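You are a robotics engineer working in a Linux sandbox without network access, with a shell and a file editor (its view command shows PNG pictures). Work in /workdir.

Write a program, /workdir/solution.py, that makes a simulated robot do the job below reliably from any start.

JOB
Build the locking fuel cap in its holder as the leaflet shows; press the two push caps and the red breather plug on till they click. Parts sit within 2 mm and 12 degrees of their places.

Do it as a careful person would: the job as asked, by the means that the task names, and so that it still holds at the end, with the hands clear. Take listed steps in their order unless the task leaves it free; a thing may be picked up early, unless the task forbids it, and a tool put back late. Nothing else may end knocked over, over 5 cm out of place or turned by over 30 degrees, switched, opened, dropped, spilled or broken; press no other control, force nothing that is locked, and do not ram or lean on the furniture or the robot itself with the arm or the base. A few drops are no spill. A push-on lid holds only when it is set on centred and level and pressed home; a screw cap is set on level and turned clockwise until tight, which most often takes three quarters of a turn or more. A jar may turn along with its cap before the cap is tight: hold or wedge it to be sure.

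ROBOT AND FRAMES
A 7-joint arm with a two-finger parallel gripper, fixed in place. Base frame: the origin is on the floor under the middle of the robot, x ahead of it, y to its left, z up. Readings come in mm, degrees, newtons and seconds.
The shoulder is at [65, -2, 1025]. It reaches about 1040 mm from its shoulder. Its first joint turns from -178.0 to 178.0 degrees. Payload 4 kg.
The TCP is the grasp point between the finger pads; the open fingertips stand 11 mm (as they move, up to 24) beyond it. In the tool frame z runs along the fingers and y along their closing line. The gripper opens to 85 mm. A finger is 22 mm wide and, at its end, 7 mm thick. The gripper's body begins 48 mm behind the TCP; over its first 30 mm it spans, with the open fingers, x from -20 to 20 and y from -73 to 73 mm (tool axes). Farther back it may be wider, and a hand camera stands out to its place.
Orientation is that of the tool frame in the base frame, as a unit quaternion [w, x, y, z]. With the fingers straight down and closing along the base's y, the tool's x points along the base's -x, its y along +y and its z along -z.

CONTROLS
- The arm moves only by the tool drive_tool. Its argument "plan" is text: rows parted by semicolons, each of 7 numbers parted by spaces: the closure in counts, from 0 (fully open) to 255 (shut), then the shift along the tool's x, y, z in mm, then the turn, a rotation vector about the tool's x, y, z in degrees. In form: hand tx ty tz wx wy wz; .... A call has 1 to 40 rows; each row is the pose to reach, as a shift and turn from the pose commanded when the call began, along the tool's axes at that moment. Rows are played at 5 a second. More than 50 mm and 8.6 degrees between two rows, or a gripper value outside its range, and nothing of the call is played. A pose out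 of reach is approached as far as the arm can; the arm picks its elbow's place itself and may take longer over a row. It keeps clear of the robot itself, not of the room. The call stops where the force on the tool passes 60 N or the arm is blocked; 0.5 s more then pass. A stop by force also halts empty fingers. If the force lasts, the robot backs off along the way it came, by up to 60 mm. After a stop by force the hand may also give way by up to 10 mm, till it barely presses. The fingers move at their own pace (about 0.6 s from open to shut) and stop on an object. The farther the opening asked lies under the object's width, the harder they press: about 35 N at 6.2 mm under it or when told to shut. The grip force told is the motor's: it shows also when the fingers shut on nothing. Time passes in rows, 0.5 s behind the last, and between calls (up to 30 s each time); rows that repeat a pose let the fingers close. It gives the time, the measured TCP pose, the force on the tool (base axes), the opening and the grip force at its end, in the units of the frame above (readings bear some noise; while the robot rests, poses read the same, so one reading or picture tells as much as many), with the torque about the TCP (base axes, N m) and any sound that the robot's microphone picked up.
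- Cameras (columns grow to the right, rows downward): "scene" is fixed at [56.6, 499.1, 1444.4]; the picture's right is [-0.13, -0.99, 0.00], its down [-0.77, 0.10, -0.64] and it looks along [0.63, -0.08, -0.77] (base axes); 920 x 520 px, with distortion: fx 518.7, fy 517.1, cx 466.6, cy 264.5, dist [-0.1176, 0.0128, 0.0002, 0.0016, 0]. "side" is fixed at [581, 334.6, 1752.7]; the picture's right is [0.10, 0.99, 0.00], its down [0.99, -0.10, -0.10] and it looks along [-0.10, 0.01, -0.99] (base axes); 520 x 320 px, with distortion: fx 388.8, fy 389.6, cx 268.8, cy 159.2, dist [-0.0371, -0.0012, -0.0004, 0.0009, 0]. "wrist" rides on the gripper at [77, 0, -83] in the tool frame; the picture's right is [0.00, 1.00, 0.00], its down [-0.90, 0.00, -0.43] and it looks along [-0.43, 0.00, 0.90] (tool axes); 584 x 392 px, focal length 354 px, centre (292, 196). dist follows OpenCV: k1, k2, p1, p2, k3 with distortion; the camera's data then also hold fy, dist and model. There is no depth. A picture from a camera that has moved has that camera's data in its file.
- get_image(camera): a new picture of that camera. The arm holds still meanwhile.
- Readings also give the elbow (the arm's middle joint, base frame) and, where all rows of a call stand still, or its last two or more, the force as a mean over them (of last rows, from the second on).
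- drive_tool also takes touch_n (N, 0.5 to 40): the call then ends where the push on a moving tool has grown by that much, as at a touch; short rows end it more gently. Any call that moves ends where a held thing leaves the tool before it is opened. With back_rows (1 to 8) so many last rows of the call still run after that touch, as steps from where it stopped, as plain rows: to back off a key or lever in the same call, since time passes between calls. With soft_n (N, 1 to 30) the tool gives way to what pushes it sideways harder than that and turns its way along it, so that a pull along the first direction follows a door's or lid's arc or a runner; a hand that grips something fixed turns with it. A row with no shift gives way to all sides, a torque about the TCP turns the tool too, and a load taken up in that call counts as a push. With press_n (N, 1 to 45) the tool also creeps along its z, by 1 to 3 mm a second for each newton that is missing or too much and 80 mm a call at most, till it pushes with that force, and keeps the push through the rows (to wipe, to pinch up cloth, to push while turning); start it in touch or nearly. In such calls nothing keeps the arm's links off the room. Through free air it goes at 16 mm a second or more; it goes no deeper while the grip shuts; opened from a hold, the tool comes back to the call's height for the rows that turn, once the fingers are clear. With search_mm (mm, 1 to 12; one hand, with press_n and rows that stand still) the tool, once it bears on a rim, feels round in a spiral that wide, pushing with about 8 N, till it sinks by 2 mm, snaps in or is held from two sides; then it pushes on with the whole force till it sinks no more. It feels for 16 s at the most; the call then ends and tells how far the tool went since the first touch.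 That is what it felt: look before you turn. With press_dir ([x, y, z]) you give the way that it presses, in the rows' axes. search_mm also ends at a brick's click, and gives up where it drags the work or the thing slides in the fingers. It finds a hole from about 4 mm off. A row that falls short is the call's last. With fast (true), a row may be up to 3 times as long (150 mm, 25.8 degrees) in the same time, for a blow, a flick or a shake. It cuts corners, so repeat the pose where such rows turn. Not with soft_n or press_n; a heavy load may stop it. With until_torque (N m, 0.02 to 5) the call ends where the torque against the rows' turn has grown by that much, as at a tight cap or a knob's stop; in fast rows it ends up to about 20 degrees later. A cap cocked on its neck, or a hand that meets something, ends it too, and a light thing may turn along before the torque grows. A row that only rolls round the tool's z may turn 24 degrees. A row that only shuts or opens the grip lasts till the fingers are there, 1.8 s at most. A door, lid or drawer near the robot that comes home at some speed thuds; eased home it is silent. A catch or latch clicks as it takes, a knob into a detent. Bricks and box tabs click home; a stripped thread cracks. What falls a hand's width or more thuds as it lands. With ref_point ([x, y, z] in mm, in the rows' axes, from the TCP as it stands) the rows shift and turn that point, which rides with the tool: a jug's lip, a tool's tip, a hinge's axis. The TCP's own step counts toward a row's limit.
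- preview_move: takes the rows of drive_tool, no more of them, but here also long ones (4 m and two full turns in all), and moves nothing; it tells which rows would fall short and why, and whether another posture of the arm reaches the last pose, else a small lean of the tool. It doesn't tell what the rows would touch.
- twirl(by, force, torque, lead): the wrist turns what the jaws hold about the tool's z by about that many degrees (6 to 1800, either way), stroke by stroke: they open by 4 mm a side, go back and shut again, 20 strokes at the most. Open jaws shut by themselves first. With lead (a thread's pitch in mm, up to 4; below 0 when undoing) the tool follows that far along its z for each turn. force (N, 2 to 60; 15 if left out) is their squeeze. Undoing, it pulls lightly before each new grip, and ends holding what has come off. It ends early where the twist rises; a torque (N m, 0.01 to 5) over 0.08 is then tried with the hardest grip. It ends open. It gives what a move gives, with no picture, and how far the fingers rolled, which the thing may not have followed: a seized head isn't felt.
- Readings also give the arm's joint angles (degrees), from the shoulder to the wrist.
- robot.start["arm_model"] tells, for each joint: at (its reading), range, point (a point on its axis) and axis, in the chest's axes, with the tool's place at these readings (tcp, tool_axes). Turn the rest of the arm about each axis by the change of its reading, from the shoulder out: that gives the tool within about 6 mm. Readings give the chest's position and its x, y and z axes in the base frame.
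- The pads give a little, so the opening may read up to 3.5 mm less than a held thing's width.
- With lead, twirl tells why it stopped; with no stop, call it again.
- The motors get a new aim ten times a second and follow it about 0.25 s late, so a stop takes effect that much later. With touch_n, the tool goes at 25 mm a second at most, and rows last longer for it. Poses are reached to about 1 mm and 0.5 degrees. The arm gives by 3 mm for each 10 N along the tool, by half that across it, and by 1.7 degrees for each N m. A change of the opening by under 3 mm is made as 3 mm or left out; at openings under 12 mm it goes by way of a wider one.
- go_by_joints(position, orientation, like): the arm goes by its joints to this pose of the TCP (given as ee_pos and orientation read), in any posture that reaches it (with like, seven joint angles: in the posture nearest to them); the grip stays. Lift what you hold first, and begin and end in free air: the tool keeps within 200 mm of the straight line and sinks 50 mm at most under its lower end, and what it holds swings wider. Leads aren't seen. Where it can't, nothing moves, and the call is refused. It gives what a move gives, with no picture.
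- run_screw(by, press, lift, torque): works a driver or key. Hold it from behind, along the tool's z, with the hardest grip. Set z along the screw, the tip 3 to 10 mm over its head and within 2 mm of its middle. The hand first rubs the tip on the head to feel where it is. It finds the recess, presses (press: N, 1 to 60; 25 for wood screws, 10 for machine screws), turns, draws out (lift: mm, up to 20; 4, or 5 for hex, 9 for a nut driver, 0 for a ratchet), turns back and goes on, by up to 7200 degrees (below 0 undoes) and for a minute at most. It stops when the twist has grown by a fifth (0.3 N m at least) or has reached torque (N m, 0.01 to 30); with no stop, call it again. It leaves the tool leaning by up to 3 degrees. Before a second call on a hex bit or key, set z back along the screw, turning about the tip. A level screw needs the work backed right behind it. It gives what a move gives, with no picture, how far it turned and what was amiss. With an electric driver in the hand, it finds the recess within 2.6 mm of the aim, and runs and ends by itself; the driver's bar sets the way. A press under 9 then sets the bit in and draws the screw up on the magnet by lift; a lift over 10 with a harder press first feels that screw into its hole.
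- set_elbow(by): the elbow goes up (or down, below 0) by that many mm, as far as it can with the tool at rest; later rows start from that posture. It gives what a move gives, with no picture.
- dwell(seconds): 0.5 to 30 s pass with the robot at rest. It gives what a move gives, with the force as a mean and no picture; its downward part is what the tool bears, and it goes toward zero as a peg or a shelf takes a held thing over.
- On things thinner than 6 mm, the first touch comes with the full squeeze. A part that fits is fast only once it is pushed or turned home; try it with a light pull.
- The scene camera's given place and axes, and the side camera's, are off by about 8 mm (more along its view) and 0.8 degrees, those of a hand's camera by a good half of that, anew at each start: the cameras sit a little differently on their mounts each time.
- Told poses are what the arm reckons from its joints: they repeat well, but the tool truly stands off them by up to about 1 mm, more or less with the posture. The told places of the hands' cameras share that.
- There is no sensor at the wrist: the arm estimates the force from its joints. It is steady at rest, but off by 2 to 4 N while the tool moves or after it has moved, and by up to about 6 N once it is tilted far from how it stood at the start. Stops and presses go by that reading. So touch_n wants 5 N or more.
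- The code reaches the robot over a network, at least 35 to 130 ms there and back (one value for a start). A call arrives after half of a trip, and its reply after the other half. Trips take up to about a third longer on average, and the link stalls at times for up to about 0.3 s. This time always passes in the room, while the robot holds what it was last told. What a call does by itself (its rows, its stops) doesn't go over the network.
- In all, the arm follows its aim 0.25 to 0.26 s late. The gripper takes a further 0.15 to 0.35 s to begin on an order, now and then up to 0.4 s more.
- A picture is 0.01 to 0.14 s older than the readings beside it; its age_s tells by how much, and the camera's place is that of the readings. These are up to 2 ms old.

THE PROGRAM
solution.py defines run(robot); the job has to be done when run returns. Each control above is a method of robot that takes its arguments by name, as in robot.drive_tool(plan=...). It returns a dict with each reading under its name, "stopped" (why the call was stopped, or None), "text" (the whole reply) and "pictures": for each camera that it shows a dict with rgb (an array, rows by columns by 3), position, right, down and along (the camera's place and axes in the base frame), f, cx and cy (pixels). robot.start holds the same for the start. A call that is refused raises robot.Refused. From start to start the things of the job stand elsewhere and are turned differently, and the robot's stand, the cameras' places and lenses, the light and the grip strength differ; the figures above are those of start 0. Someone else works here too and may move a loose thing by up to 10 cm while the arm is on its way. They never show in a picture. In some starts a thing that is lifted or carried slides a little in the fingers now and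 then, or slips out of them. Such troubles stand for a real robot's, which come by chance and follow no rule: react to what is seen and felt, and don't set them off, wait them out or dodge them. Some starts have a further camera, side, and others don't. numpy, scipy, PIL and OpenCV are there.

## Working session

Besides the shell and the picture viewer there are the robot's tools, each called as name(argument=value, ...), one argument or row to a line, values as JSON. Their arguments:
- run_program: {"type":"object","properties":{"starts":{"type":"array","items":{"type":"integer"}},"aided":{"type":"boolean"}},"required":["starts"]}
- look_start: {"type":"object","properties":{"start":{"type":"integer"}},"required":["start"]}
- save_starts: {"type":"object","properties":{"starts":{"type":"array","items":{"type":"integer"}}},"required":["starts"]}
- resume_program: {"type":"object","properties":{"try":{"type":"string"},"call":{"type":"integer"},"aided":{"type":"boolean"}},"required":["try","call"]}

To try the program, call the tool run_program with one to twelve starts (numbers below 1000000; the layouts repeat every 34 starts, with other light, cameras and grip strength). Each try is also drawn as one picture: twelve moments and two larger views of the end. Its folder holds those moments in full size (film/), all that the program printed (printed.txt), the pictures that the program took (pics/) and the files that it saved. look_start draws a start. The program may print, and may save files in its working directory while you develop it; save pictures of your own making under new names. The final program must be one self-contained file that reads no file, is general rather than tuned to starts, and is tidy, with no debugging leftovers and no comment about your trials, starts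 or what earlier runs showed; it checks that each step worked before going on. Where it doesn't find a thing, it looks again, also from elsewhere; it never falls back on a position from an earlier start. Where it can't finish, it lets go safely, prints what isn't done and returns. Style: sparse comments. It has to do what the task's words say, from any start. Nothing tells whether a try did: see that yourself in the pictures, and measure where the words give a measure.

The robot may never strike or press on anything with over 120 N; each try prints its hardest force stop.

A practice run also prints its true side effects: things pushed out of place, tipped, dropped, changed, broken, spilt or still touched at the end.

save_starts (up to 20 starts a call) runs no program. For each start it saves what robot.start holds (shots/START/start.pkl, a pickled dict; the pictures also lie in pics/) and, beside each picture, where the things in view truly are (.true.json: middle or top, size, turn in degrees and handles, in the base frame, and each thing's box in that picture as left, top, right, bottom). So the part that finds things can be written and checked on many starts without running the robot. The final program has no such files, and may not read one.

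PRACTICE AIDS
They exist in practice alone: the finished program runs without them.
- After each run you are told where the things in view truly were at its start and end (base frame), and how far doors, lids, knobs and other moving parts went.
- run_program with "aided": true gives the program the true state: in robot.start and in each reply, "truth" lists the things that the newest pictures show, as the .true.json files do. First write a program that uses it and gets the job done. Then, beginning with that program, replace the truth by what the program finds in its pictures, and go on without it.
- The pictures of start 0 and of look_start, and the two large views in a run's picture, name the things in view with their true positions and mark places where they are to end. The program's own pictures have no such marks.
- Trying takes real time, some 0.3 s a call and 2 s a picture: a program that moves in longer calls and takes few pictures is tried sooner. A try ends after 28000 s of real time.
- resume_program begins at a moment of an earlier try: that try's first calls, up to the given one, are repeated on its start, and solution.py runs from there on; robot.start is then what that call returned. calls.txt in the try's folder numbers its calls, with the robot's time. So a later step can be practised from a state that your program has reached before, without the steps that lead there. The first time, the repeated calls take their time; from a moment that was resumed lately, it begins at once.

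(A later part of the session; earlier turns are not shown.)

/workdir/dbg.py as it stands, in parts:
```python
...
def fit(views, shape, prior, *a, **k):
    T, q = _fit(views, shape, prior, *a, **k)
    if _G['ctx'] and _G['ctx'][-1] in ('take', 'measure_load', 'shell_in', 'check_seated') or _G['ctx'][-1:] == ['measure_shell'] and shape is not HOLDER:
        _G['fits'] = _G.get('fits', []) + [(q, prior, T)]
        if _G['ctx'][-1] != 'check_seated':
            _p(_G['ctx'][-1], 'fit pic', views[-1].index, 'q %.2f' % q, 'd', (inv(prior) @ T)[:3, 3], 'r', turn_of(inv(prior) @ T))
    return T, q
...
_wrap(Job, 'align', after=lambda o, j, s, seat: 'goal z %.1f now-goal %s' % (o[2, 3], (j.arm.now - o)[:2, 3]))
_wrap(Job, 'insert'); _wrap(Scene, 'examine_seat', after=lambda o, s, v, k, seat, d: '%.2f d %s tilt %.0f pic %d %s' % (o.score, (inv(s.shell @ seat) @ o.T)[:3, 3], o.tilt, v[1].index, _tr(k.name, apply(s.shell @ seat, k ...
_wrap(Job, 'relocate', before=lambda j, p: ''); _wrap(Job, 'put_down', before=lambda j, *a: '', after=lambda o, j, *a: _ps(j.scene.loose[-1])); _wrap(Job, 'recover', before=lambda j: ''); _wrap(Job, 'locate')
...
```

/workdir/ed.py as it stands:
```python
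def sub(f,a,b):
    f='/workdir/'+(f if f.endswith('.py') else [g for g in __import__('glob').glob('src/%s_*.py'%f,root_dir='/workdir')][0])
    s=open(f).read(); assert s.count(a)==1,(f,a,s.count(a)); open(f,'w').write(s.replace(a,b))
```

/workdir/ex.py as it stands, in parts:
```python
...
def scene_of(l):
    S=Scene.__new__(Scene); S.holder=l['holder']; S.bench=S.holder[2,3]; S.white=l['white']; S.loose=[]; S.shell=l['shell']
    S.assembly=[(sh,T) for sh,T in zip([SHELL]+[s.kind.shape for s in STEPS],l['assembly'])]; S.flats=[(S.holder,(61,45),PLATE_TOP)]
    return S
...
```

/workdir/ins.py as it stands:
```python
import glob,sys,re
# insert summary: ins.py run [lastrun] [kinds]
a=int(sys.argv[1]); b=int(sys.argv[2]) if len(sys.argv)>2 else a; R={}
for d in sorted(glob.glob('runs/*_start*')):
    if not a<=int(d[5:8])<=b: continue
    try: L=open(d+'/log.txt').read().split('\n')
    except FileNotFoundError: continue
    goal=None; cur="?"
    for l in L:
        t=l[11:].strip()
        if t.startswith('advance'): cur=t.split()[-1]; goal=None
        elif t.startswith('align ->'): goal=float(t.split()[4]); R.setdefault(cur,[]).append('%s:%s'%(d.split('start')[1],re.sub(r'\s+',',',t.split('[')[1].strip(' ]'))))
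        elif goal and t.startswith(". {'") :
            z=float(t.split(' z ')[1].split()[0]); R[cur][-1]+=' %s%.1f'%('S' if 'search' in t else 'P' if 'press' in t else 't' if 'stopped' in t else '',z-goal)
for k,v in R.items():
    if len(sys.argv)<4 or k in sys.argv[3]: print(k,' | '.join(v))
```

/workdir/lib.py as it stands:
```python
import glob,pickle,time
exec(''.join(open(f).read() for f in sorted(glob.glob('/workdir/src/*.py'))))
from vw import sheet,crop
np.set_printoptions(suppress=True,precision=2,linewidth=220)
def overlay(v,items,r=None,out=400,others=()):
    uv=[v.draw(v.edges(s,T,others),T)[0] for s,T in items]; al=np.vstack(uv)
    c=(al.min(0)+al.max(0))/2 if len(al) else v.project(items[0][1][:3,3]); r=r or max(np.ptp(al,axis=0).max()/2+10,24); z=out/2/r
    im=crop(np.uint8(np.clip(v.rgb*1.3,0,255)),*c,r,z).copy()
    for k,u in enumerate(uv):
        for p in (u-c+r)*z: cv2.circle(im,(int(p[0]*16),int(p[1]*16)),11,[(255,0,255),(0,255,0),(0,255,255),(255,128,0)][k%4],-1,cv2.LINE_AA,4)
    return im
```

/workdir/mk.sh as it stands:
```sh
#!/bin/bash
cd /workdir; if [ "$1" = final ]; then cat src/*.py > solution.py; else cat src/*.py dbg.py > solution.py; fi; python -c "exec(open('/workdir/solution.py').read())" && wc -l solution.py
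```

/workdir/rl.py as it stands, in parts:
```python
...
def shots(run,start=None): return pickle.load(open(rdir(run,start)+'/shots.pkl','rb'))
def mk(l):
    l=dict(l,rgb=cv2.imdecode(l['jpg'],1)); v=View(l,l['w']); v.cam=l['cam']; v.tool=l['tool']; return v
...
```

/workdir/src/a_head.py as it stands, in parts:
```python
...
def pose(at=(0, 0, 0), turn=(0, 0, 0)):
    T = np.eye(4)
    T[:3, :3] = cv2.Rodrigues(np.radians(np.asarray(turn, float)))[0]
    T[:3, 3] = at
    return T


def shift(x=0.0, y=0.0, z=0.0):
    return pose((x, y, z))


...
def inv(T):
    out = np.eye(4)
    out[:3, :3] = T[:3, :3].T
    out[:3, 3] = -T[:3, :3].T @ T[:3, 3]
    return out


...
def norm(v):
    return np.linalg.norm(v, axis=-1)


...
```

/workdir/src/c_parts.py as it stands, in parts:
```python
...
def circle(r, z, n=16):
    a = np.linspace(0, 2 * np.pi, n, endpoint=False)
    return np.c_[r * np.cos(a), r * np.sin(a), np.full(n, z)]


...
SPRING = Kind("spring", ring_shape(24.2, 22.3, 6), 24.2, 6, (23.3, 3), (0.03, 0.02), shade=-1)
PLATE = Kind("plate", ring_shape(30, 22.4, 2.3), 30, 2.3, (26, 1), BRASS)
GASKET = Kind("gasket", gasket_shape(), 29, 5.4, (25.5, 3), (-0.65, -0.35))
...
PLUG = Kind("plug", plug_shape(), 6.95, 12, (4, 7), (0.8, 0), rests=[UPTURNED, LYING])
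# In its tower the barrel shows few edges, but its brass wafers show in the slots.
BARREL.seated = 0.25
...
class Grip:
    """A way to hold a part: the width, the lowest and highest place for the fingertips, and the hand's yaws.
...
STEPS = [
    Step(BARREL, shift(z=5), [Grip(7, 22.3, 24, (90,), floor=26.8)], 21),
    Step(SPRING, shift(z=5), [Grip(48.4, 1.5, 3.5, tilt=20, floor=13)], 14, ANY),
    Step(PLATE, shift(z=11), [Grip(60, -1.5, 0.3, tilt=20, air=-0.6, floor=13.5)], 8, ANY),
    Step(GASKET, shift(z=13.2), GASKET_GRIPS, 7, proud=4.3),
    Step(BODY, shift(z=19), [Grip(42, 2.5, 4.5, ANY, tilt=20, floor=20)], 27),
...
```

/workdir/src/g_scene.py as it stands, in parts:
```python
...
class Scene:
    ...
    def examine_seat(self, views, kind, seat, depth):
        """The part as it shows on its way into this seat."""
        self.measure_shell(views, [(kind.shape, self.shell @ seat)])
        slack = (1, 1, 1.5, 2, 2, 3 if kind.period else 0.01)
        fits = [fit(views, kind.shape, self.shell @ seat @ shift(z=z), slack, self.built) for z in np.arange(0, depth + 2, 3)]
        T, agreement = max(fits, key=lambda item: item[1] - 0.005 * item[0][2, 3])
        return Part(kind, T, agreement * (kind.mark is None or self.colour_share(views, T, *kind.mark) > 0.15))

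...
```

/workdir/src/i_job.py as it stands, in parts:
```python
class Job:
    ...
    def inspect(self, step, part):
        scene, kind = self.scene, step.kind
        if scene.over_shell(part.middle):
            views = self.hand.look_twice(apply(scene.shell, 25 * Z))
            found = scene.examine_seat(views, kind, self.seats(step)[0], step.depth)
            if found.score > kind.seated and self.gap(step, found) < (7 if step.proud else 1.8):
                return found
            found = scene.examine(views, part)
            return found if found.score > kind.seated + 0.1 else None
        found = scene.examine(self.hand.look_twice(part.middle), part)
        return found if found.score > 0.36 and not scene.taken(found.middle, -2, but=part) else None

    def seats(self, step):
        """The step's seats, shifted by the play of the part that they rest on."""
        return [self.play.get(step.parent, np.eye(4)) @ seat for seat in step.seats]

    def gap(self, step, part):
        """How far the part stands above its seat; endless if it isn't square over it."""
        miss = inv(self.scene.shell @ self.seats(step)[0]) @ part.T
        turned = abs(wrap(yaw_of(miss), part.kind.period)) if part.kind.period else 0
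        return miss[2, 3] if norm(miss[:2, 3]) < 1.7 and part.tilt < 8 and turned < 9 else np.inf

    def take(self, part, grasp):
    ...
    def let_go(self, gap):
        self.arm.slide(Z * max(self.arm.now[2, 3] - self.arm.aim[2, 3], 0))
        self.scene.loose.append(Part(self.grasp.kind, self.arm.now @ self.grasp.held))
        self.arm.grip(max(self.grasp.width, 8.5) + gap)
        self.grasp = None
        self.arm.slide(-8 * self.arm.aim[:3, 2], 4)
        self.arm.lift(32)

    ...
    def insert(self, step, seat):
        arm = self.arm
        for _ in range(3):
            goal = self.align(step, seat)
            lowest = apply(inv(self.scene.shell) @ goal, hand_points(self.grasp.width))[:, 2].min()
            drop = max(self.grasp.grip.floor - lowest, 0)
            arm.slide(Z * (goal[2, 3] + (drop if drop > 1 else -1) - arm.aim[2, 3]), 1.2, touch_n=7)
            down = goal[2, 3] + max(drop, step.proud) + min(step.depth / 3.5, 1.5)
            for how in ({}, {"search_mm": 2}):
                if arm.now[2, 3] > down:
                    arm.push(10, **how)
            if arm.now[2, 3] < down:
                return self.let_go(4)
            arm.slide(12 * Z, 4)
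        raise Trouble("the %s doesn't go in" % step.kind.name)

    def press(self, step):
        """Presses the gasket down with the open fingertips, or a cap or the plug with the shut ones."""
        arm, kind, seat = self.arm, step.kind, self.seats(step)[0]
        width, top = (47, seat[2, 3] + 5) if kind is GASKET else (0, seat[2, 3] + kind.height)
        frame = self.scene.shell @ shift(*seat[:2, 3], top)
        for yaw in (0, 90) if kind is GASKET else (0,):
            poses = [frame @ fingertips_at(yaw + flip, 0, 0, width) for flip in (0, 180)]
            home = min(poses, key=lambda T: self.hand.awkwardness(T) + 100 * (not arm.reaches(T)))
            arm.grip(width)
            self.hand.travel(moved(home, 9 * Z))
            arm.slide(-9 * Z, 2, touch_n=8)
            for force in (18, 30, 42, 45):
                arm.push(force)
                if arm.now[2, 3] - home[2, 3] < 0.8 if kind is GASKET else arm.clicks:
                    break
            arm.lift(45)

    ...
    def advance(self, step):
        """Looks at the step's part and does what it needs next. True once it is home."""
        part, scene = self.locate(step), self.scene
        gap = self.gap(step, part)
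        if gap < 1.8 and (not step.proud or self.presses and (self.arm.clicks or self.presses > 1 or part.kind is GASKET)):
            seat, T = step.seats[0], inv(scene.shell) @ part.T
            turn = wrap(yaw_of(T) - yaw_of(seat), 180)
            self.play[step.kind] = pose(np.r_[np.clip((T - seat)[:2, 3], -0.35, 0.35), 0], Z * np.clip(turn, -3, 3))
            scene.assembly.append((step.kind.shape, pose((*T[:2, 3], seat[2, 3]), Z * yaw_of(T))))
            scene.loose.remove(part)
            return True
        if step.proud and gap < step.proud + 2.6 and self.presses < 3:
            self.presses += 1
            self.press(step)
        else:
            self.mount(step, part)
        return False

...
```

run_program(
  starts=[8,2,3,4,5,6],
  aided=true,
)

```text
start 8: the program ran to its end; ended at 800 s after 512 calls; force stops 0; side effects: none; picture: runs/036_start8/film.png
truly, at the start (base frame, mm): fuel cap barrel middle [654.0, 276.0, 755.0], turned -84.0 degrees; seal spring middle [370.0, 424.0, 763.0], turned -44.0 degrees; seal plate middle [438.0, 357.0, 761.0], turned -44.0 degrees; rubber gasket middle [303.0, 355.0, 762.0], turned -44.0 degrees; latch body middle [648.0, 363.0, 749.0], turned -27.0 degrees; drive cam middle [807.0, 248.0, 745.0], turned -160.0 degrees; brass latch middle [686.0, 114.0, 757.0], turned -43.0 degrees; brass latch middle [722.0, 68.0, 757.0], turned -57.0 degrees; latch cover middle [711.0, 168.0, 761.0], turned -41.0 degrees; push cap middle [632.0, 212.0, 745.0], turned -23.0 degrees; push cap middle [533.0, 0.0, 745.0], turned 127.0 degrees; breather plug middle [524.0, 96.0, 746.0], turned -159.0 degrees; ring board middle [371.0, 356.0, 751.0], turned -44.0 degrees; fuel cap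 shell middle [557.0, 288.0, 771.0], turned -45.0 degrees
truly, at the end (base frame, mm): fuel cap barrel middle [558.0, 289.0, 768.0], turned -47.0 degrees; seal spring middle [557.0, 289.0, 756.0], turned -60.0 degrees; seal plate middle [557.0, 289.0, 760.0], turned -60.0 degrees; rubber gasket middle [558.0, 289.0, 764.0], turned -14.0 degrees; latch body middle [558.0, 289.0, 776.0], turned -46.0 degrees; drive cam middle [558.0, 289.0, 779.0], turned 134.0 degrees; brass latch middle [545.0, 302.0, 779.0], turned 135.0 degrees; brass latch middle [570.0, 276.0, 779.0], turned -45.0 degrees; latch cover middle [558.0, 289.0, 786.0], turned -45.0 degrees; push cap middle [547.0, 278.0, 792.0], turned 8.0 degrees; push cap middle [568.0, 299.0, 792.0], turned 172.0 degrees; breather plug middle [558.0, 289.0, 790.0], turned 96.0 degrees; fuel cap shell middle [558.0, 289.0, 771.0], turned -45.0 degrees; ring board middle [371.0, 356.0, 751.0], turned -44.0 degrees; latch board middle [704.0, 93.0, 751.0], turned -51.0 degrees; leaflet middle [804.0, 472.0, 873.0], turned -54.0 degrees
Trying again, as the arm was stopped on its way.
The fuel cap is built.

start 2: the program ran to its end; ended at 688 s after 464 calls; force stops 0; side effects: none; picture: runs/036_start2/film.png
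truly, at the start (base frame, mm): fuel cap barrel middle [471.0, 378.0, 755.0], turned 138.0 degrees; seal spring middle [357.0, 581.0, 763.0], turned -34.0 degrees; seal plate middle [436.0, 527.0, 761.0], turned -34.0 degrees; rubber gasket middle [303.0, 501.0, 762.0], turned -34.0 degrees; latch body middle [427.0, 305.0, 749.0], turned -42.0 degrees; drive cam middle [786.0, 149.0, 745.0], turned 88.0 degrees; brass latch middle [594.0, 116.0, 757.0], turned -47.0 degrees; brass latch middle [627.0, 68.0, 757.0], turned -61.0 degrees; latch cover middle [622.0, 169.0, 761.0], turned -45.0 degrees; push cap middle [455.0, 199.0, 745.0], turned 51.0 degrees; push cap middle [523.0, 221.0, 745.0], turned 32.0 degrees; breather plug middle [597.0, 2.0, 758.0], turned 143.0 degrees; latch board middle [611.0, 94.0, 751.0], turned -55.0 degrees
truly, at the end (base frame, mm): fuel cap barrel middle [522.0, 324.0, 768.0], turned 134.0 degrees; seal spring middle [522.0, 324.0, 756.0], turned -65.0 degrees; seal plate middle [522.0, 325.0, 760.0], turned -50.0 degrees; rubber gasket middle [523.0, 324.0, 764.0], turned -64.0 degrees; latch body middle [522.0, 324.0, 776.0], turned -45.0 degrees; drive cam middle [522.0, 324.0, 779.0], turned 134.0 degrees; brass latch middle [510.0, 337.0, 779.0], turned 136.0 degrees; brass latch middle [535.0, 312.0, 779.0], turned -46.0 degrees; latch cover middle [522.0, 324.0, 786.0], turned 135.0 degrees; push cap middle [533.0, 334.0, 792.0], turned 80.0 degrees; push cap middle [512.0, 314.0, 792.0], turned 62.0 degrees; breather plug middle [522.0, 324.0, 790.0], turned -171.0 degrees; fuel cap shell middle [522.0, 324.0, 771.0], turned -45.0 degrees; ring board middle [370.0, 514.0, 751.0], turned -34.0 degrees; latch board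 middle [611.0, 94.0, 751.0], turned -55.0 degrees; leaflet middle [700.0, 575.0, 873.0], turned -36.0 degrees
The fuel cap is built.

start 3: the program ran to its end; ended at 761 s after 495 calls; force stops 0; side effects: none; picture: runs/036_start3/film.png
truly, at the start (base frame, mm): fuel cap barrel middle [771.0, 48.0, 755.0], turned 45.0 degrees; seal spring middle [341.0, 551.0, 763.0], turned -49.0 degrees; seal plate middle [404.0, 478.0, 761.0], turned -49.0 degrees; rubber gasket middle [268.0, 489.0, 762.0], turned -49.0 degrees; latch body middle [552.0, 518.0, 749.0], turned 25.0 degrees; drive cam middle [680.0, 403.0, 745.0], turned 106.0 degrees; brass latch middle [657.0, 234.0, 757.0], turned -33.0 degrees; brass latch middle [700.0, 196.0, 757.0], turned -47.0 degrees; latch cover middle [671.0, 292.0, 761.0], turned -31.0 degrees; push cap middle [731.0, 81.0, 745.0], turned 90.0 degrees; push cap middle [498.0, 202.0, 745.0], turned -165.0 degrees; breather plug middle [842.0, 189.0, 746.0], turned -151.0 degrees; latch board middle [679.0, 217.0, 751.0], turned -41.0 degrees; fuel cap shell middle [557.0, 359.0, 771.0], turned -45.0 degrees
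truly, at the end (base frame, mm): fuel cap barrel middle [558.0, 359.0, 768.0], turned -47.0 degrees; seal plate middle [558.0, 359.0, 760.0], turned -66.0 degrees; rubber gasket middle [558.0, 360.0, 764.0], turned -48.0 degrees; latch body middle [558.0, 359.0, 776.0], turned -45.0 degrees; drive cam middle [558.0, 360.0, 779.0], turned 133.0 degrees; brass latch middle [570.0, 347.0, 779.0], turned -44.0 degrees; brass latch middle [546.0, 372.0, 779.0], turned 135.0 degrees; latch cover middle [558.0, 360.0, 786.0], turned 135.0 degrees; push cap middle [568.0, 370.0, 792.0], turned 151.0 degrees; push cap middle [547.0, 349.0, 792.0], turned -152.0 degrees; breather plug middle [558.0, 360.0, 790.0], turned -16.0 degrees; fuel cap shell middle [558.0, 359.0, 771.0], turned -45.0 degrees; latch board middle [679.0, 217.0, 751.0], turned -41.0 degrees; leaflet middle [752.0, 576.0, 873.0], turned -44.0 degrees; ring board middle [336.0, 483.0, 751.0], turned -49.0 degrees
The fuel cap is built.

start 4: the program ran to its end; ended at 737 s after 484 calls; force stops 0; side effects: none; picture: runs/036_start4/film.png
truly, at the start (base frame, mm): fuel cap barrel middle [720.0, 141.0, 755.0], turned 17.0 degrees; seal spring middle [257.0, 538.0, 763.0], turned -53.0 degrees; seal plate middle [315.0, 462.0, 761.0], turned -53.0 degrees; rubber gasket middle [181.0, 480.0, 762.0], turned -53.0 degrees; latch body middle [98.0, 531.0, 749.0], turned -63.0 degrees; drive cam middle [337.0, 262.0, 745.0], turned -73.0 degrees; brass latch middle [533.0, 212.0, 757.0], turned -37.0 degrees; brass latch middle [573.0, 170.0, 757.0], turned -51.0 degrees; latch cover middle [552.0, 269.0, 761.0], turned -35.0 degrees; push cap middle [656.0, 386.0, 745.0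], turned 171.0 degrees; push cap middle [414.0, 234.0, 745.0], turned -58.0 degrees; breather plug middle [716.0, 382.0, 746.0], turned 119.0 degrees; ring board middle [248.0, 471.0, 751.0], turned -53.0 degrees; fuel cap shell middle [416.0, 359.0, 771.0], turned -45.0 degrees; leaflet middle [521.0, 607.0, 873.0], turned -49.0 degrees
truly, at the end (base frame, mm): fuel cap barrel middle [416.0, 360.0, 768.0], turned 133.0 degrees; seal spring middle [416.0, 360.0, 756.0], turned -69.0 degrees; seal plate middle [416.0, 360.0, 760.0], turned -69.0 degrees; rubber gasket middle [416.0, 360.0, 764.0], turned -52.0 degrees; latch body middle [416.0, 360.0, 776.0], turned 134.0 degrees; drive cam middle [416.0, 360.0, 779.0], turned -51.0 degrees; brass latch middle [404.0, 373.0, 779.0], turned 134.0 degrees; brass latch middle [428.0, 347.0, 779.0], turned -46.0 degrees; latch cover middle [416.0, 360.0, 786.0], turned -46.0 degrees; push cap middle [406.0, 349.0, 792.0], turned -145.0 degrees; push cap middle [426.0, 370.0, 792.0], turned -117.0 degrees; breather plug middle [416.0, 360.0, 790.0], turned 163.0 degrees; fuel cap shell middle [416.0, 360.0, 771.0], turned -46.0 degrees; latch board middle [554.0, 193.0, 751.0], turned -45.0 degrees; ring board middle [248.0, 471.0, 751.0], turned -53.0 degrees; leaflet middle [521.0, 607.0, 873.0], turned -49.0 degrees
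Trying again, as the hand can't get at the spring.
The fuel cap is built.

start 5: the program ran to its end; ended at 699 s after 459 calls; force stops 0; side effects: none; picture: runs/036_start5/film.png
truly, at the start (base frame, mm): fuel cap barrel middle [610.0, 415.0, 755.0], turned -60.0 degrees; seal spring middle [378.0, 463.0, 763.0], turned -27.0 degrees; seal plate middle [463.0, 420.0, 761.0], turned -27.0 degrees; rubber gasket middle [334.0, 378.0, 762.0], turned -27.0 degrees; latch body middle [380.0, 544.0, 749.0], turned -168.0 degrees; drive cam middle [842.0, 108.0, 757.0], turned -173.0 degrees; brass latch middle [727.0, 153.0, 757.0], turned -32.0 degrees; brass latch middle [771.0, 116.0, 757.0], turned -46.0 degrees; latch cover middle [740.0, 212.0, 761.0], turned -30.0 degrees; push cap middle [665.0, 258.0, 745.0], turned 117.0 degrees; push cap middle [563.0, 182.0, 745.0], turned -105.0 degrees; breather plug middle [478.0, 246.0, 746.0], turned -58.0 degrees
truly, at the end (base frame, mm): fuel cap barrel middle [558.0, 289.0, 768.0], turned -47.0 degrees; seal spring middle [557.0, 289.0, 756.0], turned -42.0 degrees; seal plate middle [557.0, 289.0, 760.0], turned -42.0 degrees; rubber gasket middle [558.0, 289.0, 764.0], turned 2.0 degrees; latch body middle [557.0, 289.0, 776.0], turned 135.0 degrees; drive cam middle [557.0, 289.0, 779.0], turned 133.0 degrees; brass latch middle [545.0, 301.0, 779.0], turned 134.0 degrees; brass latch middle [570.0, 276.0, 779.0], turned -45.0 degrees; latch cover middle [558.0, 289.0, 786.0], turned -45.0 degrees; push cap middle [547.0, 279.0, 792.0], turned 130.0 degrees; push cap middle [568.0, 299.0, 792.0], turned -77.0 degrees; breather plug middle [558.0, 289.0, 790.0], turned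 -44.0 degrees; fuel cap shell middle [558.0, 289.0, 771.0], turned -45.0 degrees; ring board middle [399.0, 399.0, 751.0], turned -27.0 degrees; leaflet middle [769.0, 470.0, 873.0], turned -51.0 degrees; latch board middle [749.0, 137.0, 751.0], turned -40.0 degrees
The fuel cap is built.

start 6: the program ran to its end; ended at 719 s after 476 calls; force stops 0; side effects: none; picture: runs/036_start6/film.png
truly, at the start (base frame, mm): fuel cap barrel middle [673.0, 219.0, 747.0], turned -156.0 degrees; seal spring middle [440.0, 471.0, 763.0], turned -43.0 degrees; seal plate middle [510.0, 405.0, 761.0], turned -43.0 degrees; rubber gasket middle [375.0, 401.0, 762.0], turned -43.0 degrees; latch body middle [310.0, 456.0, 749.0], turned -95.0 degrees; drive cam middle [651.0, 344.0, 745.0], turned -102.0 degrees; brass latch middle [639.0, 76.0, 757.0], turned -35.0 degrees; brass latch middle [681.0, 36.0, 757.0], turned -49.0 degrees; latch cover middle [656.0, 134.0, 761.0], turned -33.0 degrees; push cap middle [496.0, 175.0, 745.0], turned -90.0 degrees; push cap middle [551.0, -18.0, 745.0], turned -40.0 degrees; breather plug middle [811.0, -67.0, 746.0], turned 166.0 degrees; ring board middle [443.0, 403.0, 751.0], turned -43.0 degrees
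truly, at the end (base frame, mm): fuel cap barrel middle [593.0, 253.0, 768.0], turned 135.0 degrees; seal spring middle [593.0, 253.0, 756.0], turned -72.0 degrees; seal plate middle [593.0, 253.0, 760.0], turned -59.0 degrees; rubber gasket middle [593.0, 254.0, 764.0], turned -73.0 degrees; latch body middle [593.0, 253.0, 776.0], turned 136.0 degrees; drive cam middle [593.0, 253.0, 779.0], turned -43.0 degrees; brass latch middle [580.0, 265.0, 779.0], turned 135.0 degrees; brass latch middle [605.0, 241.0, 779.0], turned -46.0 degrees; latch cover middle [593.0, 253.0, 786.0], turned 135.0 degrees; push cap middle [583.0, 243.0, 792.0], turned -73.0 degrees; push cap middle [603.0, 264.0, 792.0], turned 7.0 degrees; breather plug middle [593.0, 253.0, 790.0], turned -147.0 degrees; fuel cap shell middle [593.0, 253.0, 771.0], turned -45.0 degrees; latch board middle [660.0, 59.0, 751.0], turned -43.0 degrees; ring board middle [443.0, 403.0, 751.0], turned -43.0 degrees; leaflet middle [742.0, 474.0, 873.0], turned -38.0 degrees
The fuel cap is built.
```

```bash
cd /workdir && cat sm.py; python sm.py 36 | cut -c1-260 | head -80; ls runs/036_start8
```

```text
import glob,sys,re
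# compact summary: sm.py firstrun [lastrun]
a=int(sys.argv[1]); b=int(sys.argv[2]) if len(sys.argv)>2 else a
for d in sorted(glob.glob('runs/*_start*'),key=lambda d:(int(d[5:8]),int(d.split('start')[1]))):
    if not a<=int(d[5:8])<=b: continue
    try: L=open(d+'/log.txt').read().split('\n')
    except FileNotFoundError: continue
    out=[]; cur=cn=''
    for l in L:
        t=l[11:].strip()
        if t.startswith('advance'):
            k=t.split()[-1]
            n=t.split()[-2]; out.append('|'+k if (k,n)!=(cur,cn) else ''); cur=k; cn=n
        elif t.startswith('set_up'): out.append('z'+t.split(']')[0].split()[-1]+' n%d'%t.count('np.float'))
        elif t.startswith('TROUBLE'): out.append(' <'+t[12:].replace('the '+cur+' ','').replace(cur+' ','')+' @'+l[:4].strip()+'>')
        elif t.startswith('relocate'): out.append(' RELOC')
        elif t.startswith('search_for ('): out.append(' SRCH'+t[-2])
        elif 'search_mm' in t: out.append(' sp' if cur!='plug' else '')
        elif t.startswith('make_room'): out.append(' ROOM')
        elif t.startswith('examine_seat'):
            q=float(t.split()[2]); dd=[float(x) for x in t.split('[')[1].split(']')[0].split()]
            if q<(.42 if cur=='barrel' else .62) or max(map(abs,dd[:2]))>1.3 or dd[2]>(5 if cur=='gasket' else 2.6 if cur in('cap','plug') else 1.3): out.append(' seat(%.2f %.1f %.1f %.1f p%s)'%(q,*dd,t.split('pic ')[1].split()[0]))
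        elif t.startswith('examine'):
            m=re.search(r'(\S+) at .* tilt (\d+) TRUE d\[(.*)\] yaw \S+ tilt (\d+)',t); q=float(t.split()[3])
            if m:
                dd=max(abs(float(x)) for x in m.group(3).split())
                if q<(.42 if cur=='barrel' else .55) or dd>1.9 or abs(int(m.group(2))-int(m.group(4)))>5 or int(m.group(4))>3: out.append(' ex(%.2f d%.0f t%s/%s)'%(q,dd,m.group(2),m.group(4)))
            elif q<.55: out.append(' ex(%.2f)'%q)
        elif t.startswith('. ') and ('thud' in t or 'left the tool' in t and cur!='gasket' or 'reach' in t or ('stopped' in t and 'as was asked' not in t and 'left the tool' not in t)):
            out.append(' ['+('thud' if 'thud' in t else 'left' if 'left the tool' in t else t[t.index('w ')+7:][:60])+' @'+l[:4].strip()+']')
        elif 'Traceback' in t: out.append(' CRASH')
    s=re.sub(r'\|\w+(?=\||$)','',''.join(out))
    print(d[5:],'%ss'%L[-2][:10].split()[1],s[:700],'=>',open(d+'/printed.txt').read().strip().split('\n')[-1][:90].replace('The fuel cap is built.','OK'))
036_start2 688s z739.07 n12|cam RELOC => OK
036_start3 761s z740.14 n12|barrel sp sp|cam RELOC|plug RELOC => OK
036_start4 737s z740.14 n12|spring seat(0.60 0.3 0.6 3.4 p32) ex(0.71 d1 t16/11) RELOC ROOM <hand can't get at pic 32 @90>|cap RELOC|plug RELOC => OK
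036_start5 699s z740.22 n12|barrel seat(0.48 0.0 -0.1 1.6 p21)|cam RELOC|cap ex(0.21 d55 t0/0) SRCH0 => OK
036_start6 719s z740.24 n12|barrel ex(0.57 d1 t90/90) RELOC seat(0.40 0.3 -0.1 0.2 p25)|plug RELOC => OK
036_start8 800s z740.42 n12|cam RELOC|plug ex(0.79 d1 t180/180) RELOC [left @420] <arm was stopped on its way pic 125 @420> ex(0.00) SRCH0 RELOC ex(0.73 d1 t90/90) RELOC => OK
calls.txt
film
film.png
log.txt
pics
printed.txt
shots.pkl
solution.py
```

```bash
cd /workdir && python ins.py 36 36 | cut -c1-220 | head -40; grep -n -B12 -A22 TROUBLE runs/036_start8/log.txt | cut -c1-230
```

```text
barrel 2:0.18,-0.31 t19.5 P-0.3 | 3:0.19,-0.45 t19.8 P19.8 S12.7 | 3:0.26,-0.24 t19.4 P19.2 S-1.4 | 4:0.3,-0.2 0.0 | 5:0.17,-0.12 -0.4 | 6:0.21,-0.09 -0.2 | 8:-0.19,0.01 t19.1 P-0.2
spring 2:0.6,0.63 6.5 | 3:-0.26,0.19 5.6 | 4:0.46,0.47 6.5 | 5:-0.25,0.06 6.3 | 6:0.17,-0.08 7.3 | 8:-0.12,0.09 6.8
plate 2:0.47,0.2 3.6 | 3:-0.47,-0.12 3.6 | 4:-0.19,0.7 4.0 | 5:-0.33,-0.31 3.6 | 6:0.3,0.26 3.9 | 8:0.31,0.13 3.2
gasket 2:0.58,-0.28 5.3 | 3:0.34,-0.07 4.9 | 4:-0.13,-0.04 5.8 | 5:-0.03,0.13 6.1 | 6:-0.53,-0.07 5.7 | 8:0.3,0.58 4.7
body 2:0.49,0.25 -0.5 | 3:-0.26,-0.03 0.0 | 4:-0.37,0.38 -0.1 | 5:0.54,0.9 -0.2 | 6:0.08,-0.01 -0.3 | 8:-0.18,-0.68 -0.5
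cam 2:-0.52,0.28 3.1 | 3:0.38,-0.01 2.7 | 4:0.26,-0.13 3.0 | 5:0.07,0.68 2.6 | 6:-0.5,0.05 2.7 | 8:-0.11,0.25 2.9
latch 2:0.5,0.15 -0.6 | 2:0.46,0.01 -0.7 | 3:-0.21,0.22 -0.3 | 3:0.03,0. -0.6 | 4:0.5,-0.18 -0.3 | 4:-0.1,-0.19 -0.3 | 5:0.03,0.4 -0.5 | 5:-0.15,-0.24 -0.2 | 6:0.26,0.31 t7.4 P-1.0 | 6:0.25,0.2 -0.3 | 8:-0.29,0.28 0.8 | 
cover 2:0.24,0.21 1.5 | 3:0.33,0.26 1.0 | 4:0.05,0.28 2.2 | 5:-0.41,0.51 1.6 | 6:0.23,0.18 2.3 | 8:0.22,-0.42 1.0
cap 2:-0.45,0.27 1.3 | 2:0.74,0.03 1.0 | 3:-0.21,0.22 1.6 | 3:-0.13,-0.12 t1.2 | 4:0.31,-0.19 t1.8 | 4:0.24,-0.16 t1.5 | 5:-0.02,-0.45 1.6 | 5:0.59,-0.46 t1.4 | 6:0.34,-0.55 1.6 | 6:0.5,-0.3 1.6 | 8:0.58,-0.56 t1.7 | 8:0
plug 2:-0.53,0.1 0.7 | 3:-0.24,-0.29 0.8 | 4:0.02,0.16 1.0 | 5:-0.15,0.04 1.0 | 6:0.18,-0.01 0.9 | 8:-0.31,-0.19 0.9
328- 406   622      measure_shell fit pic 121 q 0.74 d [0.01 0.03 0.01] r [-0.    0.    0.08]
329- 406   622    examine_seat -> 0.89 d [-0.29  0.16  0.64] tilt 2 pic 121 TRUE d[-0.4 -1.  -0.1] yaw 8.0 tilt 0 foot 787.0
330- 406   622  advance ======== 11 plug
331- 411   631    examine -> plug 0.79 at [524.63  96.09 752.42] yaw 72 tilt 180 TRUE d[-0.6 -0.1 -0.4] yaw -159.0 tilt 180 foot 740.0 pic 123
332- 411   631   relocate 
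333- 411   631    take tilt 10 yaw 180 open 28 give 2.5 cost 12 swing 80 posture [198.48  53.42  -8.89]
334- 414   637     take fit pic 124 q 0.80 d [-0.    0.01  0.  ] r [ 0. -0.  0.]
335- 416   640     . {'touch_n': 8} z 766.9 F [1.4, 1.1, 1.7] w 28.1  
336- 417   640     take fit pic 125 q 0.82 d [-0.2  -0.13  0.  ] r [ 0. -0. -0.]
337- 419   643    take -> w 13.7 f 31.7
338- 419   643    put_down 
339- 420   646     . {} z 791.3 F [-1.3, 0.1, 1.0] w 4.1 stopped in row 11: the held thing left the tool; the commanded pose is now the measured one ['stopped in row 11: the held thing left the tool; the commanded pose is now the 
340: 420   646     TROUBLE the arm was stopped on its way pic 125
341- 420   646  recover 
342- 421   648  advance ======== 11 plug
343- 426   656    examine -> plug 0.00 at [529.98 115.13 740.42] yaw 0 tilt 0  pic 127
344- 426   656    search_for ('plug', 0)
345- 431   664    search_for -> ['plug 0.86 at [537.39 187.8  740.42] yaw -0 tilt 0 ']
346- 436   676    examine -> plug 0.76 at [537.38 187.75 752.42] yaw 131 tilt 180  pic 131
347- 436   676   relocate 
348- 436   676    take tilt 10 yaw -165 open 28 give 2.5 cost 12 swing 80 posture [159.29  59.14  -5.11]
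349- 439   683     take fit pic 132 q 0.81 d [-0.41  0.13  0.  ] r [ 0. -0.  0.]
350- 441   685     . {'touch_n': 8} z 767.8 F [3.1, 0.9, -1.6] w 28.3  
351- 442   685     take fit pic 133 q 0.81 d [0.15 0.16 0.  ] r [-0. -0. -0.]
352- 444   688    take -> w 13.9 f 27.6
353- 444   688    put_down 
354- 446   696     . {'touch_n': 7} z 760.6 F [-3.9, 0.1, 1.6] w 13.9  
355- 450   700    put_down -> plug 0.00 at [551.4  164.72 750.87] yaw -75 tilt 100 
356- 450   700  advance ======== 11 plug
357- 455   710    examine -> plug 0.73 at [552.55 163.56 747.37] yaw -91 tilt 90 TRUE d[-0.6 -0.6 -0.4] yaw 0.0 tilt 90 foot 738.0 pic 135
358- 455   710   relocate 
359- 455   710    take tilt 5 yaw -91 open 28 give 2.5 cost 21 swing 75 posture [199.39  45.84  62.38]
360- 458   718     take fit pic 136 q 0.85 d [-0.   -0.06 -0.63] r [ 0.03 -0.   -0.  ]
361- 460   721     . {'touch_n': 8} z 765.9 F [1.3, 0.2, -0.8] w 28.3  
362- 461   721     take fit pic 137 q 0.86 d [-0.    0.1  -0.08] r [ 0.22  0.   -0.  ]
```

```bash
cd /workdir && awk '/======== 1 spring/{f=1} /======== 2 plate/{f=0} f' runs/036_start4/log.txt | cut -c1-200 | head -70; python rl.py 36 4 28-35 70
```

```text
  59   105  advance ======== 1 spring
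  64   113    examine -> spring 0.79 at [257.59 538.72 760.14] yaw 0 tilt 0 TRUE d[-0.6 -0.7 -0.1] yaw -53.0 tilt 0 foot 760.0 pic 24
  64   113   take tilt 0 yaw -120 open 62 give 2.0 cost 6 swing 0 posture [157.3   51.44  -9.84]
  67   120    take fit pic 25 q 0.83 d [ 0.77  0.07 -0.  ] r [-0.  0.  0.]
  69   122    . {'touch_n': 8} z 782.7 F [-0.6, -1.1, 0.5] w 62.1  
  70   122    take fit pic 26 q 0.73 d [ 0.22 -0.03 -0.  ] r [-0. -0.  0.]
  72   125   take -> w 48.3 f 26.5
  73   125    measure_load fit pic 27 q 0.60 d [-0.05 -0.07 -0.  ] r [ 0. -0. -0.]
  74   128     lag 8 [0.61 0.32 0.4 ] [0.61 0.32 0.4 ]
  75   128      measure_load fit pic 28 q 0.57 d [-0.05 -0.33 -0.  ] r [ 0. -0. -0.]
  75   128      shell_in fit pic 28 q 0.73 d [ 0.01  0.15 -0.11] r [0.   0.   0.03]
  76   130     lag 5 [-0.01 -0.25  0.31] [-0.01 -0.25  0.31]
  77   130      measure_load fit pic 29 q 0.62 d [ 0.4  0.  -0. ] r [ 0. -0.  0.]
  77   130      shell_in fit pic 29 q 0.76 d [0.09 0.03 0.14] r [-0.    0.    0.15]
  78   130     lag 1 [ 0.3   0.37 -0.14] [ 0.3   0.37 -0.14]
  79   130      measure_load fit pic 30 q 0.60 d [ 0.23 -0.02  0.  ] r [-0.  0.  0.]
  79   130      shell_in fit pic 30 q 0.75 d [0.06 0.08 0.12] r [-0.    0.    0.11]
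  80   131     lag 1 [ 0.46  0.47 -0.02] [ 0.46  0.47 -0.02]
  80   131    align -> goal z 776.2 now-goal [0.46 0.47]
  81   134    . {'touch_n': 7} z 782.7 F [2.1, 1.3, 1.7] w 48.3  
  81   134    lag 10 [0.42 0.53 0.5 ] [0.42 0.53 0.5 ]
  82   135    lag 1 [0.42 0.53 0.  ] [0.42 0.53 0.  ]
  83   136    lag 2 [-0.48  0.73  0.1 ] [-0.48  0.73  0.1 ]
  84   137    lag 2 [0.   0.24 0.2 ] [0.   0.24 0.2 ]
  85   138    lag 5 [0.4  0.24 0.4 ] [0.4  0.24 0.4 ]
  85   138  advance ======== 1 spring
  90   145      measure_shell fit pic 32 q 0.72 d [-0.32 -0.35  0.  ] r [ 0.   -0.    0.37]
  90   145      measure_shell fit pic 32 q 0.72 d [-0.33 -0.34  0.  ] r [ 0.   -0.   -1.55]
  90   145    examine_seat -> 0.60 d [0.34 0.62 3.38] tilt 2 pic 32 TRUE d[-0.5 -0.2  5.9] yaw -69.0 tilt 11 foot 754.0
  90   145    examine -> spring 0.71 at [416.15 359.71 758.08] yaw 1 tilt 16 TRUE d[-0.4 -0.4  1. ] yaw -69.0 tilt 11 foot 754.0 pic 32
  90   145   relocate 
  90   145   make_room 
  90   145    TROUBLE the hand can't get at the spring pic 32
  90   145  recover 
  92   152  advance ======== 1 spring
  97   160      measure_shell fit pic 34 q 0.71 d [ 0.23 -0.01 -0.  ] r [-0.    0.   -0.67]
  97   160      measure_shell fit pic 34 q 0.71 d [ 0.23 -0.01 -0.  ] r [-0.    0.   -0.67]
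  97   160    examine_seat -> 0.66 d [0.09 0.48 0.65] tilt 4 pic 34 TRUE d[-0.6 -0.1  5.9] yaw -69.0 tilt 11 foot 754.0
```

View /workdir/pics/a.png

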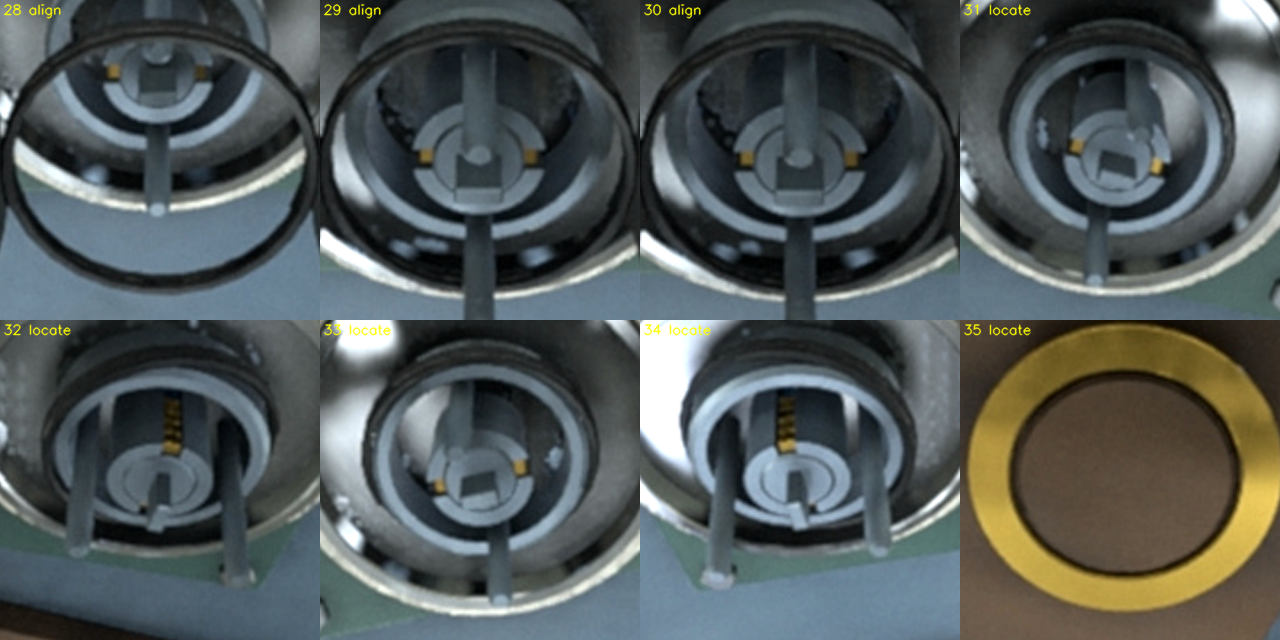

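```bash
cd /workdir && grep -h -A0 "examine_seat" runs/03[06]_start*/log.txt runs/025*/log.txt | wc -l; for d in runs/036_start* runs/030_start* runs/025_start*; do awk '/advance/{k=$NF} /examine_seat/{if(k=="spring"||k=="plate") printf "%s %s %s; ", k, $5, $0~/tilt [0-9]+ pic/ ? substr($0, index($0,"d ["), 32):""}' $d/log.txt; echo; done; cat se.py
```

```text
455
spring 0.80 d [-0.34 -0.49 -0.99] tilt 1 pic; plate 0.94 d [-0.32  0.4   0.31] tilt 0 pic; 
spring 0.75 d [ 0.01 -0.13 -1.  ] tilt 1 pic; plate 0.92 d [ 0.05 -0.09  0.2 ] tilt 0 pic; 
spring 0.60 d [0.34 0.62 3.38] tilt 2 pic 32; spring 0.66 d [0.09 0.48 0.65] tilt 4 pic 34; plate 0.94 d [0.   0.54 0.29] tilt 0 pic 43; 
spring 0.81 d [-0.16 -0.52 -0.94] tilt 1 pic; plate 0.95 d [-0.31 -0.47  0.34] tilt 1 pic; 
spring 0.85 d [ 0.12 -0.51 -0.74] tilt 1 pic; plate 0.93 d [ 0.43 -0.01  0.19] tilt 0 pic; 
spring 0.79 d [-0.05 -0.36 -0.75] tilt 1 pic; plate 0.94 d [-0.31  0.11  0.29] tilt 0 pic; 
spring 0.79 d [-0.06 -0.29 -1.07] tilt 1 pic; plate 0.93 d [0.54 0.35 0.22] tilt 0 pic 41; 
spring 0.82 d [-0.02 -0.55 -0.96] tilt 1 pic; plate 0.94 d [-0.23  0.48  0.16] tilt 0 pic; 
spring 0.64 d [-0.04  0.1  -0.42] tilt 1 pic; plate 0.95 d [0.34 0.4  0.35] tilt 0 pic 47; 
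spring 0.80 d [-0.   -0.38 -0.91] tilt 1 pic; plate 0.94 d [0.03 0.25 0.25] tilt 0 pic 40; 
spring 0.77 d [ 0.49 -0.21 -1.45] tilt 1 pic; plate 0.94 d [0.27 0.47 0.36] tilt 0 pic 46; 
spring 0.80 d [ 0.15 -0.42 -1.05] tilt 1 pic; plate 0.94 d [0.36 0.09 0.12] tilt 0 pic 40; 
spring 0.76 d [ 0.2  -0.6   0.19] tilt 2 pic; plate 0.93 d [0.21 0.22 0.28] tilt 0 pic 43; 
spring 0.82 d [-0.43 -0.54 -0.57] tilt 1 pic; plate 0.94 d [0.37 0.23 0.38] tilt 0 pic 38; 
# seat test: present vs absent. se.py runs
from rl import *
from ex import scene_of
from c7 import NAME
from multiprocessing import Pool
cv2.setNumThreads(1)
def cases(run):
    for d in sorted(glob.glob('runs/%03d_start*'%run)):
        L=pickle.load(open(d+'/shots.pkl','rb')); i=0; last={}
        while i<len(L)-1:
            if L[i]['tag'].endswith('locate') and L[i+1]['tag'].endswith('locate'):
                v=mk(L[i]); w=mk(L[i+1]); A=np.c_[v.cam[:3,2],-w.cam[:3,2]]; at=v.eye+v.cam[:3,2]*np.linalg.lstsq(A,w.eye-v.eye,rcond=None)[0][0]
                if norm(at-apply(L[i]['shell'],25*Z))<8: last[len(L[i]['assembly'])-1]=i
                i+=1
            i+=1
        for n,i in last.items():
            if n+1 in last or n==11:
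                yield d,i,L[i:i+2],n,L[i]['assembly']
                if n<11: yield d,i,L[i:i+2],n+1,L[last[n+1]]['assembly']
def one(c):
    d,i,ls,n,asm=c; V=[mk(l) for l in ls]; S=scene_of(dict(ls[0],assembly=asm)); st=STEPS[n]; k=st.kind
    at=apply(S.shell@st.seats[0],k.middle)
    there=any(NAME.get(t['name'])==k.name and norm(t['centre']-at)<3.5 for l in ls for t in l['truth'])
    p=S.examine_seat(V,k,st.seats[0],st.depth)
    hid=[]
    for v in V:
        G=Group(S.built); ln=v.edges(G,np.eye(4)); ln=ln[k.shape.hides(apply(inv(p.T),ln[:,:3]),apply(inv(p.T),v.eye))]
        hid.append(v.agreement(ln,np.eye(4)))
    tn=[np.median(v.tones(apply(p.T,k.core))[1],0)[:2]-S.white for v in V]
    lk=S.colour_share(V,p.T,*k.mark) if k.mark else 1
    return k.name,there,(p.score,np.mean(hid),lk,(inv(S.shell@st.seats[0])@p.T)[2,3]),d[5:],i
if __name__=='__main__':
    C=[c for r in sys.argv[1].split(',') for c in cases(int(r))]
    with Pool(2) as P: R=P.map(one,C,1)
    for k in KN:
        for there in (True,False):
            r=np.array([r[2] for r in R if r[0]==k and r[1]==there])
            if len(r): print(k,'IN ' if there else 'out',len(r),'score',r[:,0].min().round(2),r[:,0].max().round(2),'hid',r[:,1].min().round(2),r[:,1].max().round(2),'lk',r[:,2].min().round(2),r[:,2].max().round(2),'z',r[:,3].min().round(1),r[:,3].max().round(1))
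```

```bash
cd /workdir && cat > t.py <<'E'
from ed import sub
sub('c', "[Grip(48.4, 1.5, 3.5, tilt=20, floor=13)]", "[Grip(48.4, 1.5, 3.5, tilt=20, floor=6)]")
sub('c', "# In its tower", "RINGS = (SPRING, PLATE, GASKET)\n# In its tower")
sub('g', '''        fits = [fit(views, kind.shape, self.shell @ seat @ shift(z=z), slack, self.built) for z in np.arange(0, depth + 2, 3)]
''', '''        poses = [shift(z=z) for z in np.arange(0, depth + 2, 3)]
        poses += [pose(5 * Z, 10 * way) for way in circle(1, 0, 8) if kind in RINGS]
        fits = [fit(views, kind.shape, self.shell @ seat @ T, slack, self.built) for T in poses]
''')
sub('i', '''            if found.score > kind.seated and self.gap(step, found) < (7 if step.proud else 1.8):
''', '''            if found.score > kind.seated and (self.gap(step, found) < 1.8 or self.pressable(step, found)):
''')
sub('i', '''    def gap(self, step, part):
''', '''    def gap(self, step, part, tilt=5):
''')
sub('i', '''        return miss[2, 3] if norm(miss[:2, 3]) < 1.7 and part.tilt < 8 and turned < 9 else np.inf
''', '''        square = norm(miss[:2, 3]) < 1.7 and part.tilt < (tilt if part.kind.large else 8) and turned < 9
        return miss[2, 3] if square else np.inf

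    def pressable(self, step, part):
        """Whether a push from above can bring the part home."""
        if part.kind in RINGS:
            return self.gap(step, part, 20) < step.depth
        return step.proud and self.gap(step, part) < step.proud + 2.6
''')
sub('i', '''        """Presses the gasket down with the open fingertips, or a cap or the plug with the shut ones."""
        arm, kind, seat = self.arm, step.kind, self.seats(step)[0]
        width, top = (47, seat[2, 3] + 5) if kind is GASKET else (0, seat[2, 3] + kind.height)
        frame = self.scene.shell @ shift(*seat[:2, 3], top)
        for yaw in (0, 90) if kind is GASKET else (0,):
''', '''        """Presses a ring down with the open fingertips, or a cap or the plug with the shut ones."""
        arm, kind, seat = self.arm, step.kind, self.seats(step)[0]
        width = min(2 * kind.radius - 3, 47) if kind in RINGS else 0
        frame = self.scene.shell @ shift(*seat[:2, 3], seat[2, 3] + kind.height)
        for yaw in (0, 90) if kind in RINGS else (0,):
''')
sub('i', "if arm.now[2, 3] - home[2, 3] < 0.8 if kind is GASKET else arm.clicks:", "if arm.now[2, 3] - home[2, 3] < 0.4 if kind in RINGS else arm.clicks:")
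sub('i', "        if step.proud and gap < step.proud + 2.6 and self.presses < 3:", "        if self.pressable(step, part) and self.presses < 3:")
sub('i', "return self.let_go(4)", "return self.let_go(4 if step.kind in (SPRING, GASKET) else 7)")
E
python t.py; sed -i 's/(5 + fingertip(47) if s.kind is GASKET else s.kind.height + fingertip(0))/s.kind.height + fingertip(47 if s.kind in RINGS else 0)/' dbg.py; ./mk.sh; python se.py 36 | head -8
cat > t.py <<'E'
from rl import *
from ex import scene_of
L=shots(36,4)
for i in (31,33):
    V=[mk(l) for l in L[i:i+2]]; S=scene_of(L[i]); p=S.examine_seat(V,SPRING,STEPS[1].seats[0],14); print(p.score,p.tilt,(inv(S.shell@STEPS[1].seats[0])@p.T)[:3,3])
E
python t.py; grep -A14 "press home" runs/036_start2/log.txt | grep -v lag | head -12 | cut -c1-150
```

```text
1653 solution.py
barrel IN  6 score 0.4 0.59 hid 0.02 0.08 lk 0.42 0.67 z -0.3 1.7
spring IN  5 score 0.75 0.83 hid 0.0 0.0 lk 1.0 1.0 z -1.0 -0.8
spring out 7 score 0.33 0.74 hid 0.0 0.91 lk 1.0 1.0 z -1.4 4.8
plate IN  6 score 0.92 0.94 hid 0.38 0.5 lk 0.75 0.88 z 0.2 0.4
plate out 6 score 0.0 0.0 hid 0.62 0.83 lk 0.0 0.0 z 4.0 5.1
gasket IN  6 score 0.85 0.88 hid 0.43 0.59 lk 0.94 0.97 z -0.2 0.1
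gasket out 6 score 0.0 0.0 hid 0.92 0.96 lk 0.0 0.0 z -0.2 0.6
body IN  6 score 0.69 0.72 hid 0.05 0.09 lk 1.0 1.0 z 0.1 0.3
0.712142666553703 13.704000103290541 [-0.01  0.27  4.73]
0.7365729821738695 11.957408095346487 [-0.02  0.07  4.43]
 155   238   press home z 786.5
 158   243    . {'touch_n': 8} z 789.0 F [-2.0, -0.9, 6.2] w 47.2  
 159   245    . {'press_n': 18} z 786.5 F [-3.8, -1.2, 18.4] w 48.0  
 163   252    . {'touch_n': 8} z 787.1 F [-0.9, -0.8, 3.9] w 46.8 stopped in row 4: the force on the tool changed by as much as was asked; the command
 164   255    . {'press_n': 18} z 786.5 F [-5.0, -3.8, 18.2] w 48.0  
 165   256  advance ======== 3 gasket
 170   263      measure_shell fit pic 55 q 0.77 d [0.34 0.13 0.  ] r [-0.    0.   -0.17]
 170   263      measure_shell fit pic 55 q 0.77 d [0.34 0.13 0.  ] r [-0.    0.   -0.17]
 170   263    examine_seat -> 0.87 d [0.03 0.69 0.16] tilt 0 pic 55 TRUE d[1.2 0.2 1. ] yaw -64.0 tilt 0 foot 761.0
 170   263  advance ======== 4 body
 175   272    examine -> body 0.75 at [426.35 305.23 739.07] yaw 138 tilt 0 TRUE d[ 0.7 -0.2  1.3] yaw -42.0 tilt 0 foot 740.0 pic 57
 175   272   take tilt 0 yaw -177 open 56 give 2.0 cost 8 swing 0 posture [256.03  35.93 -36.9 ]
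```

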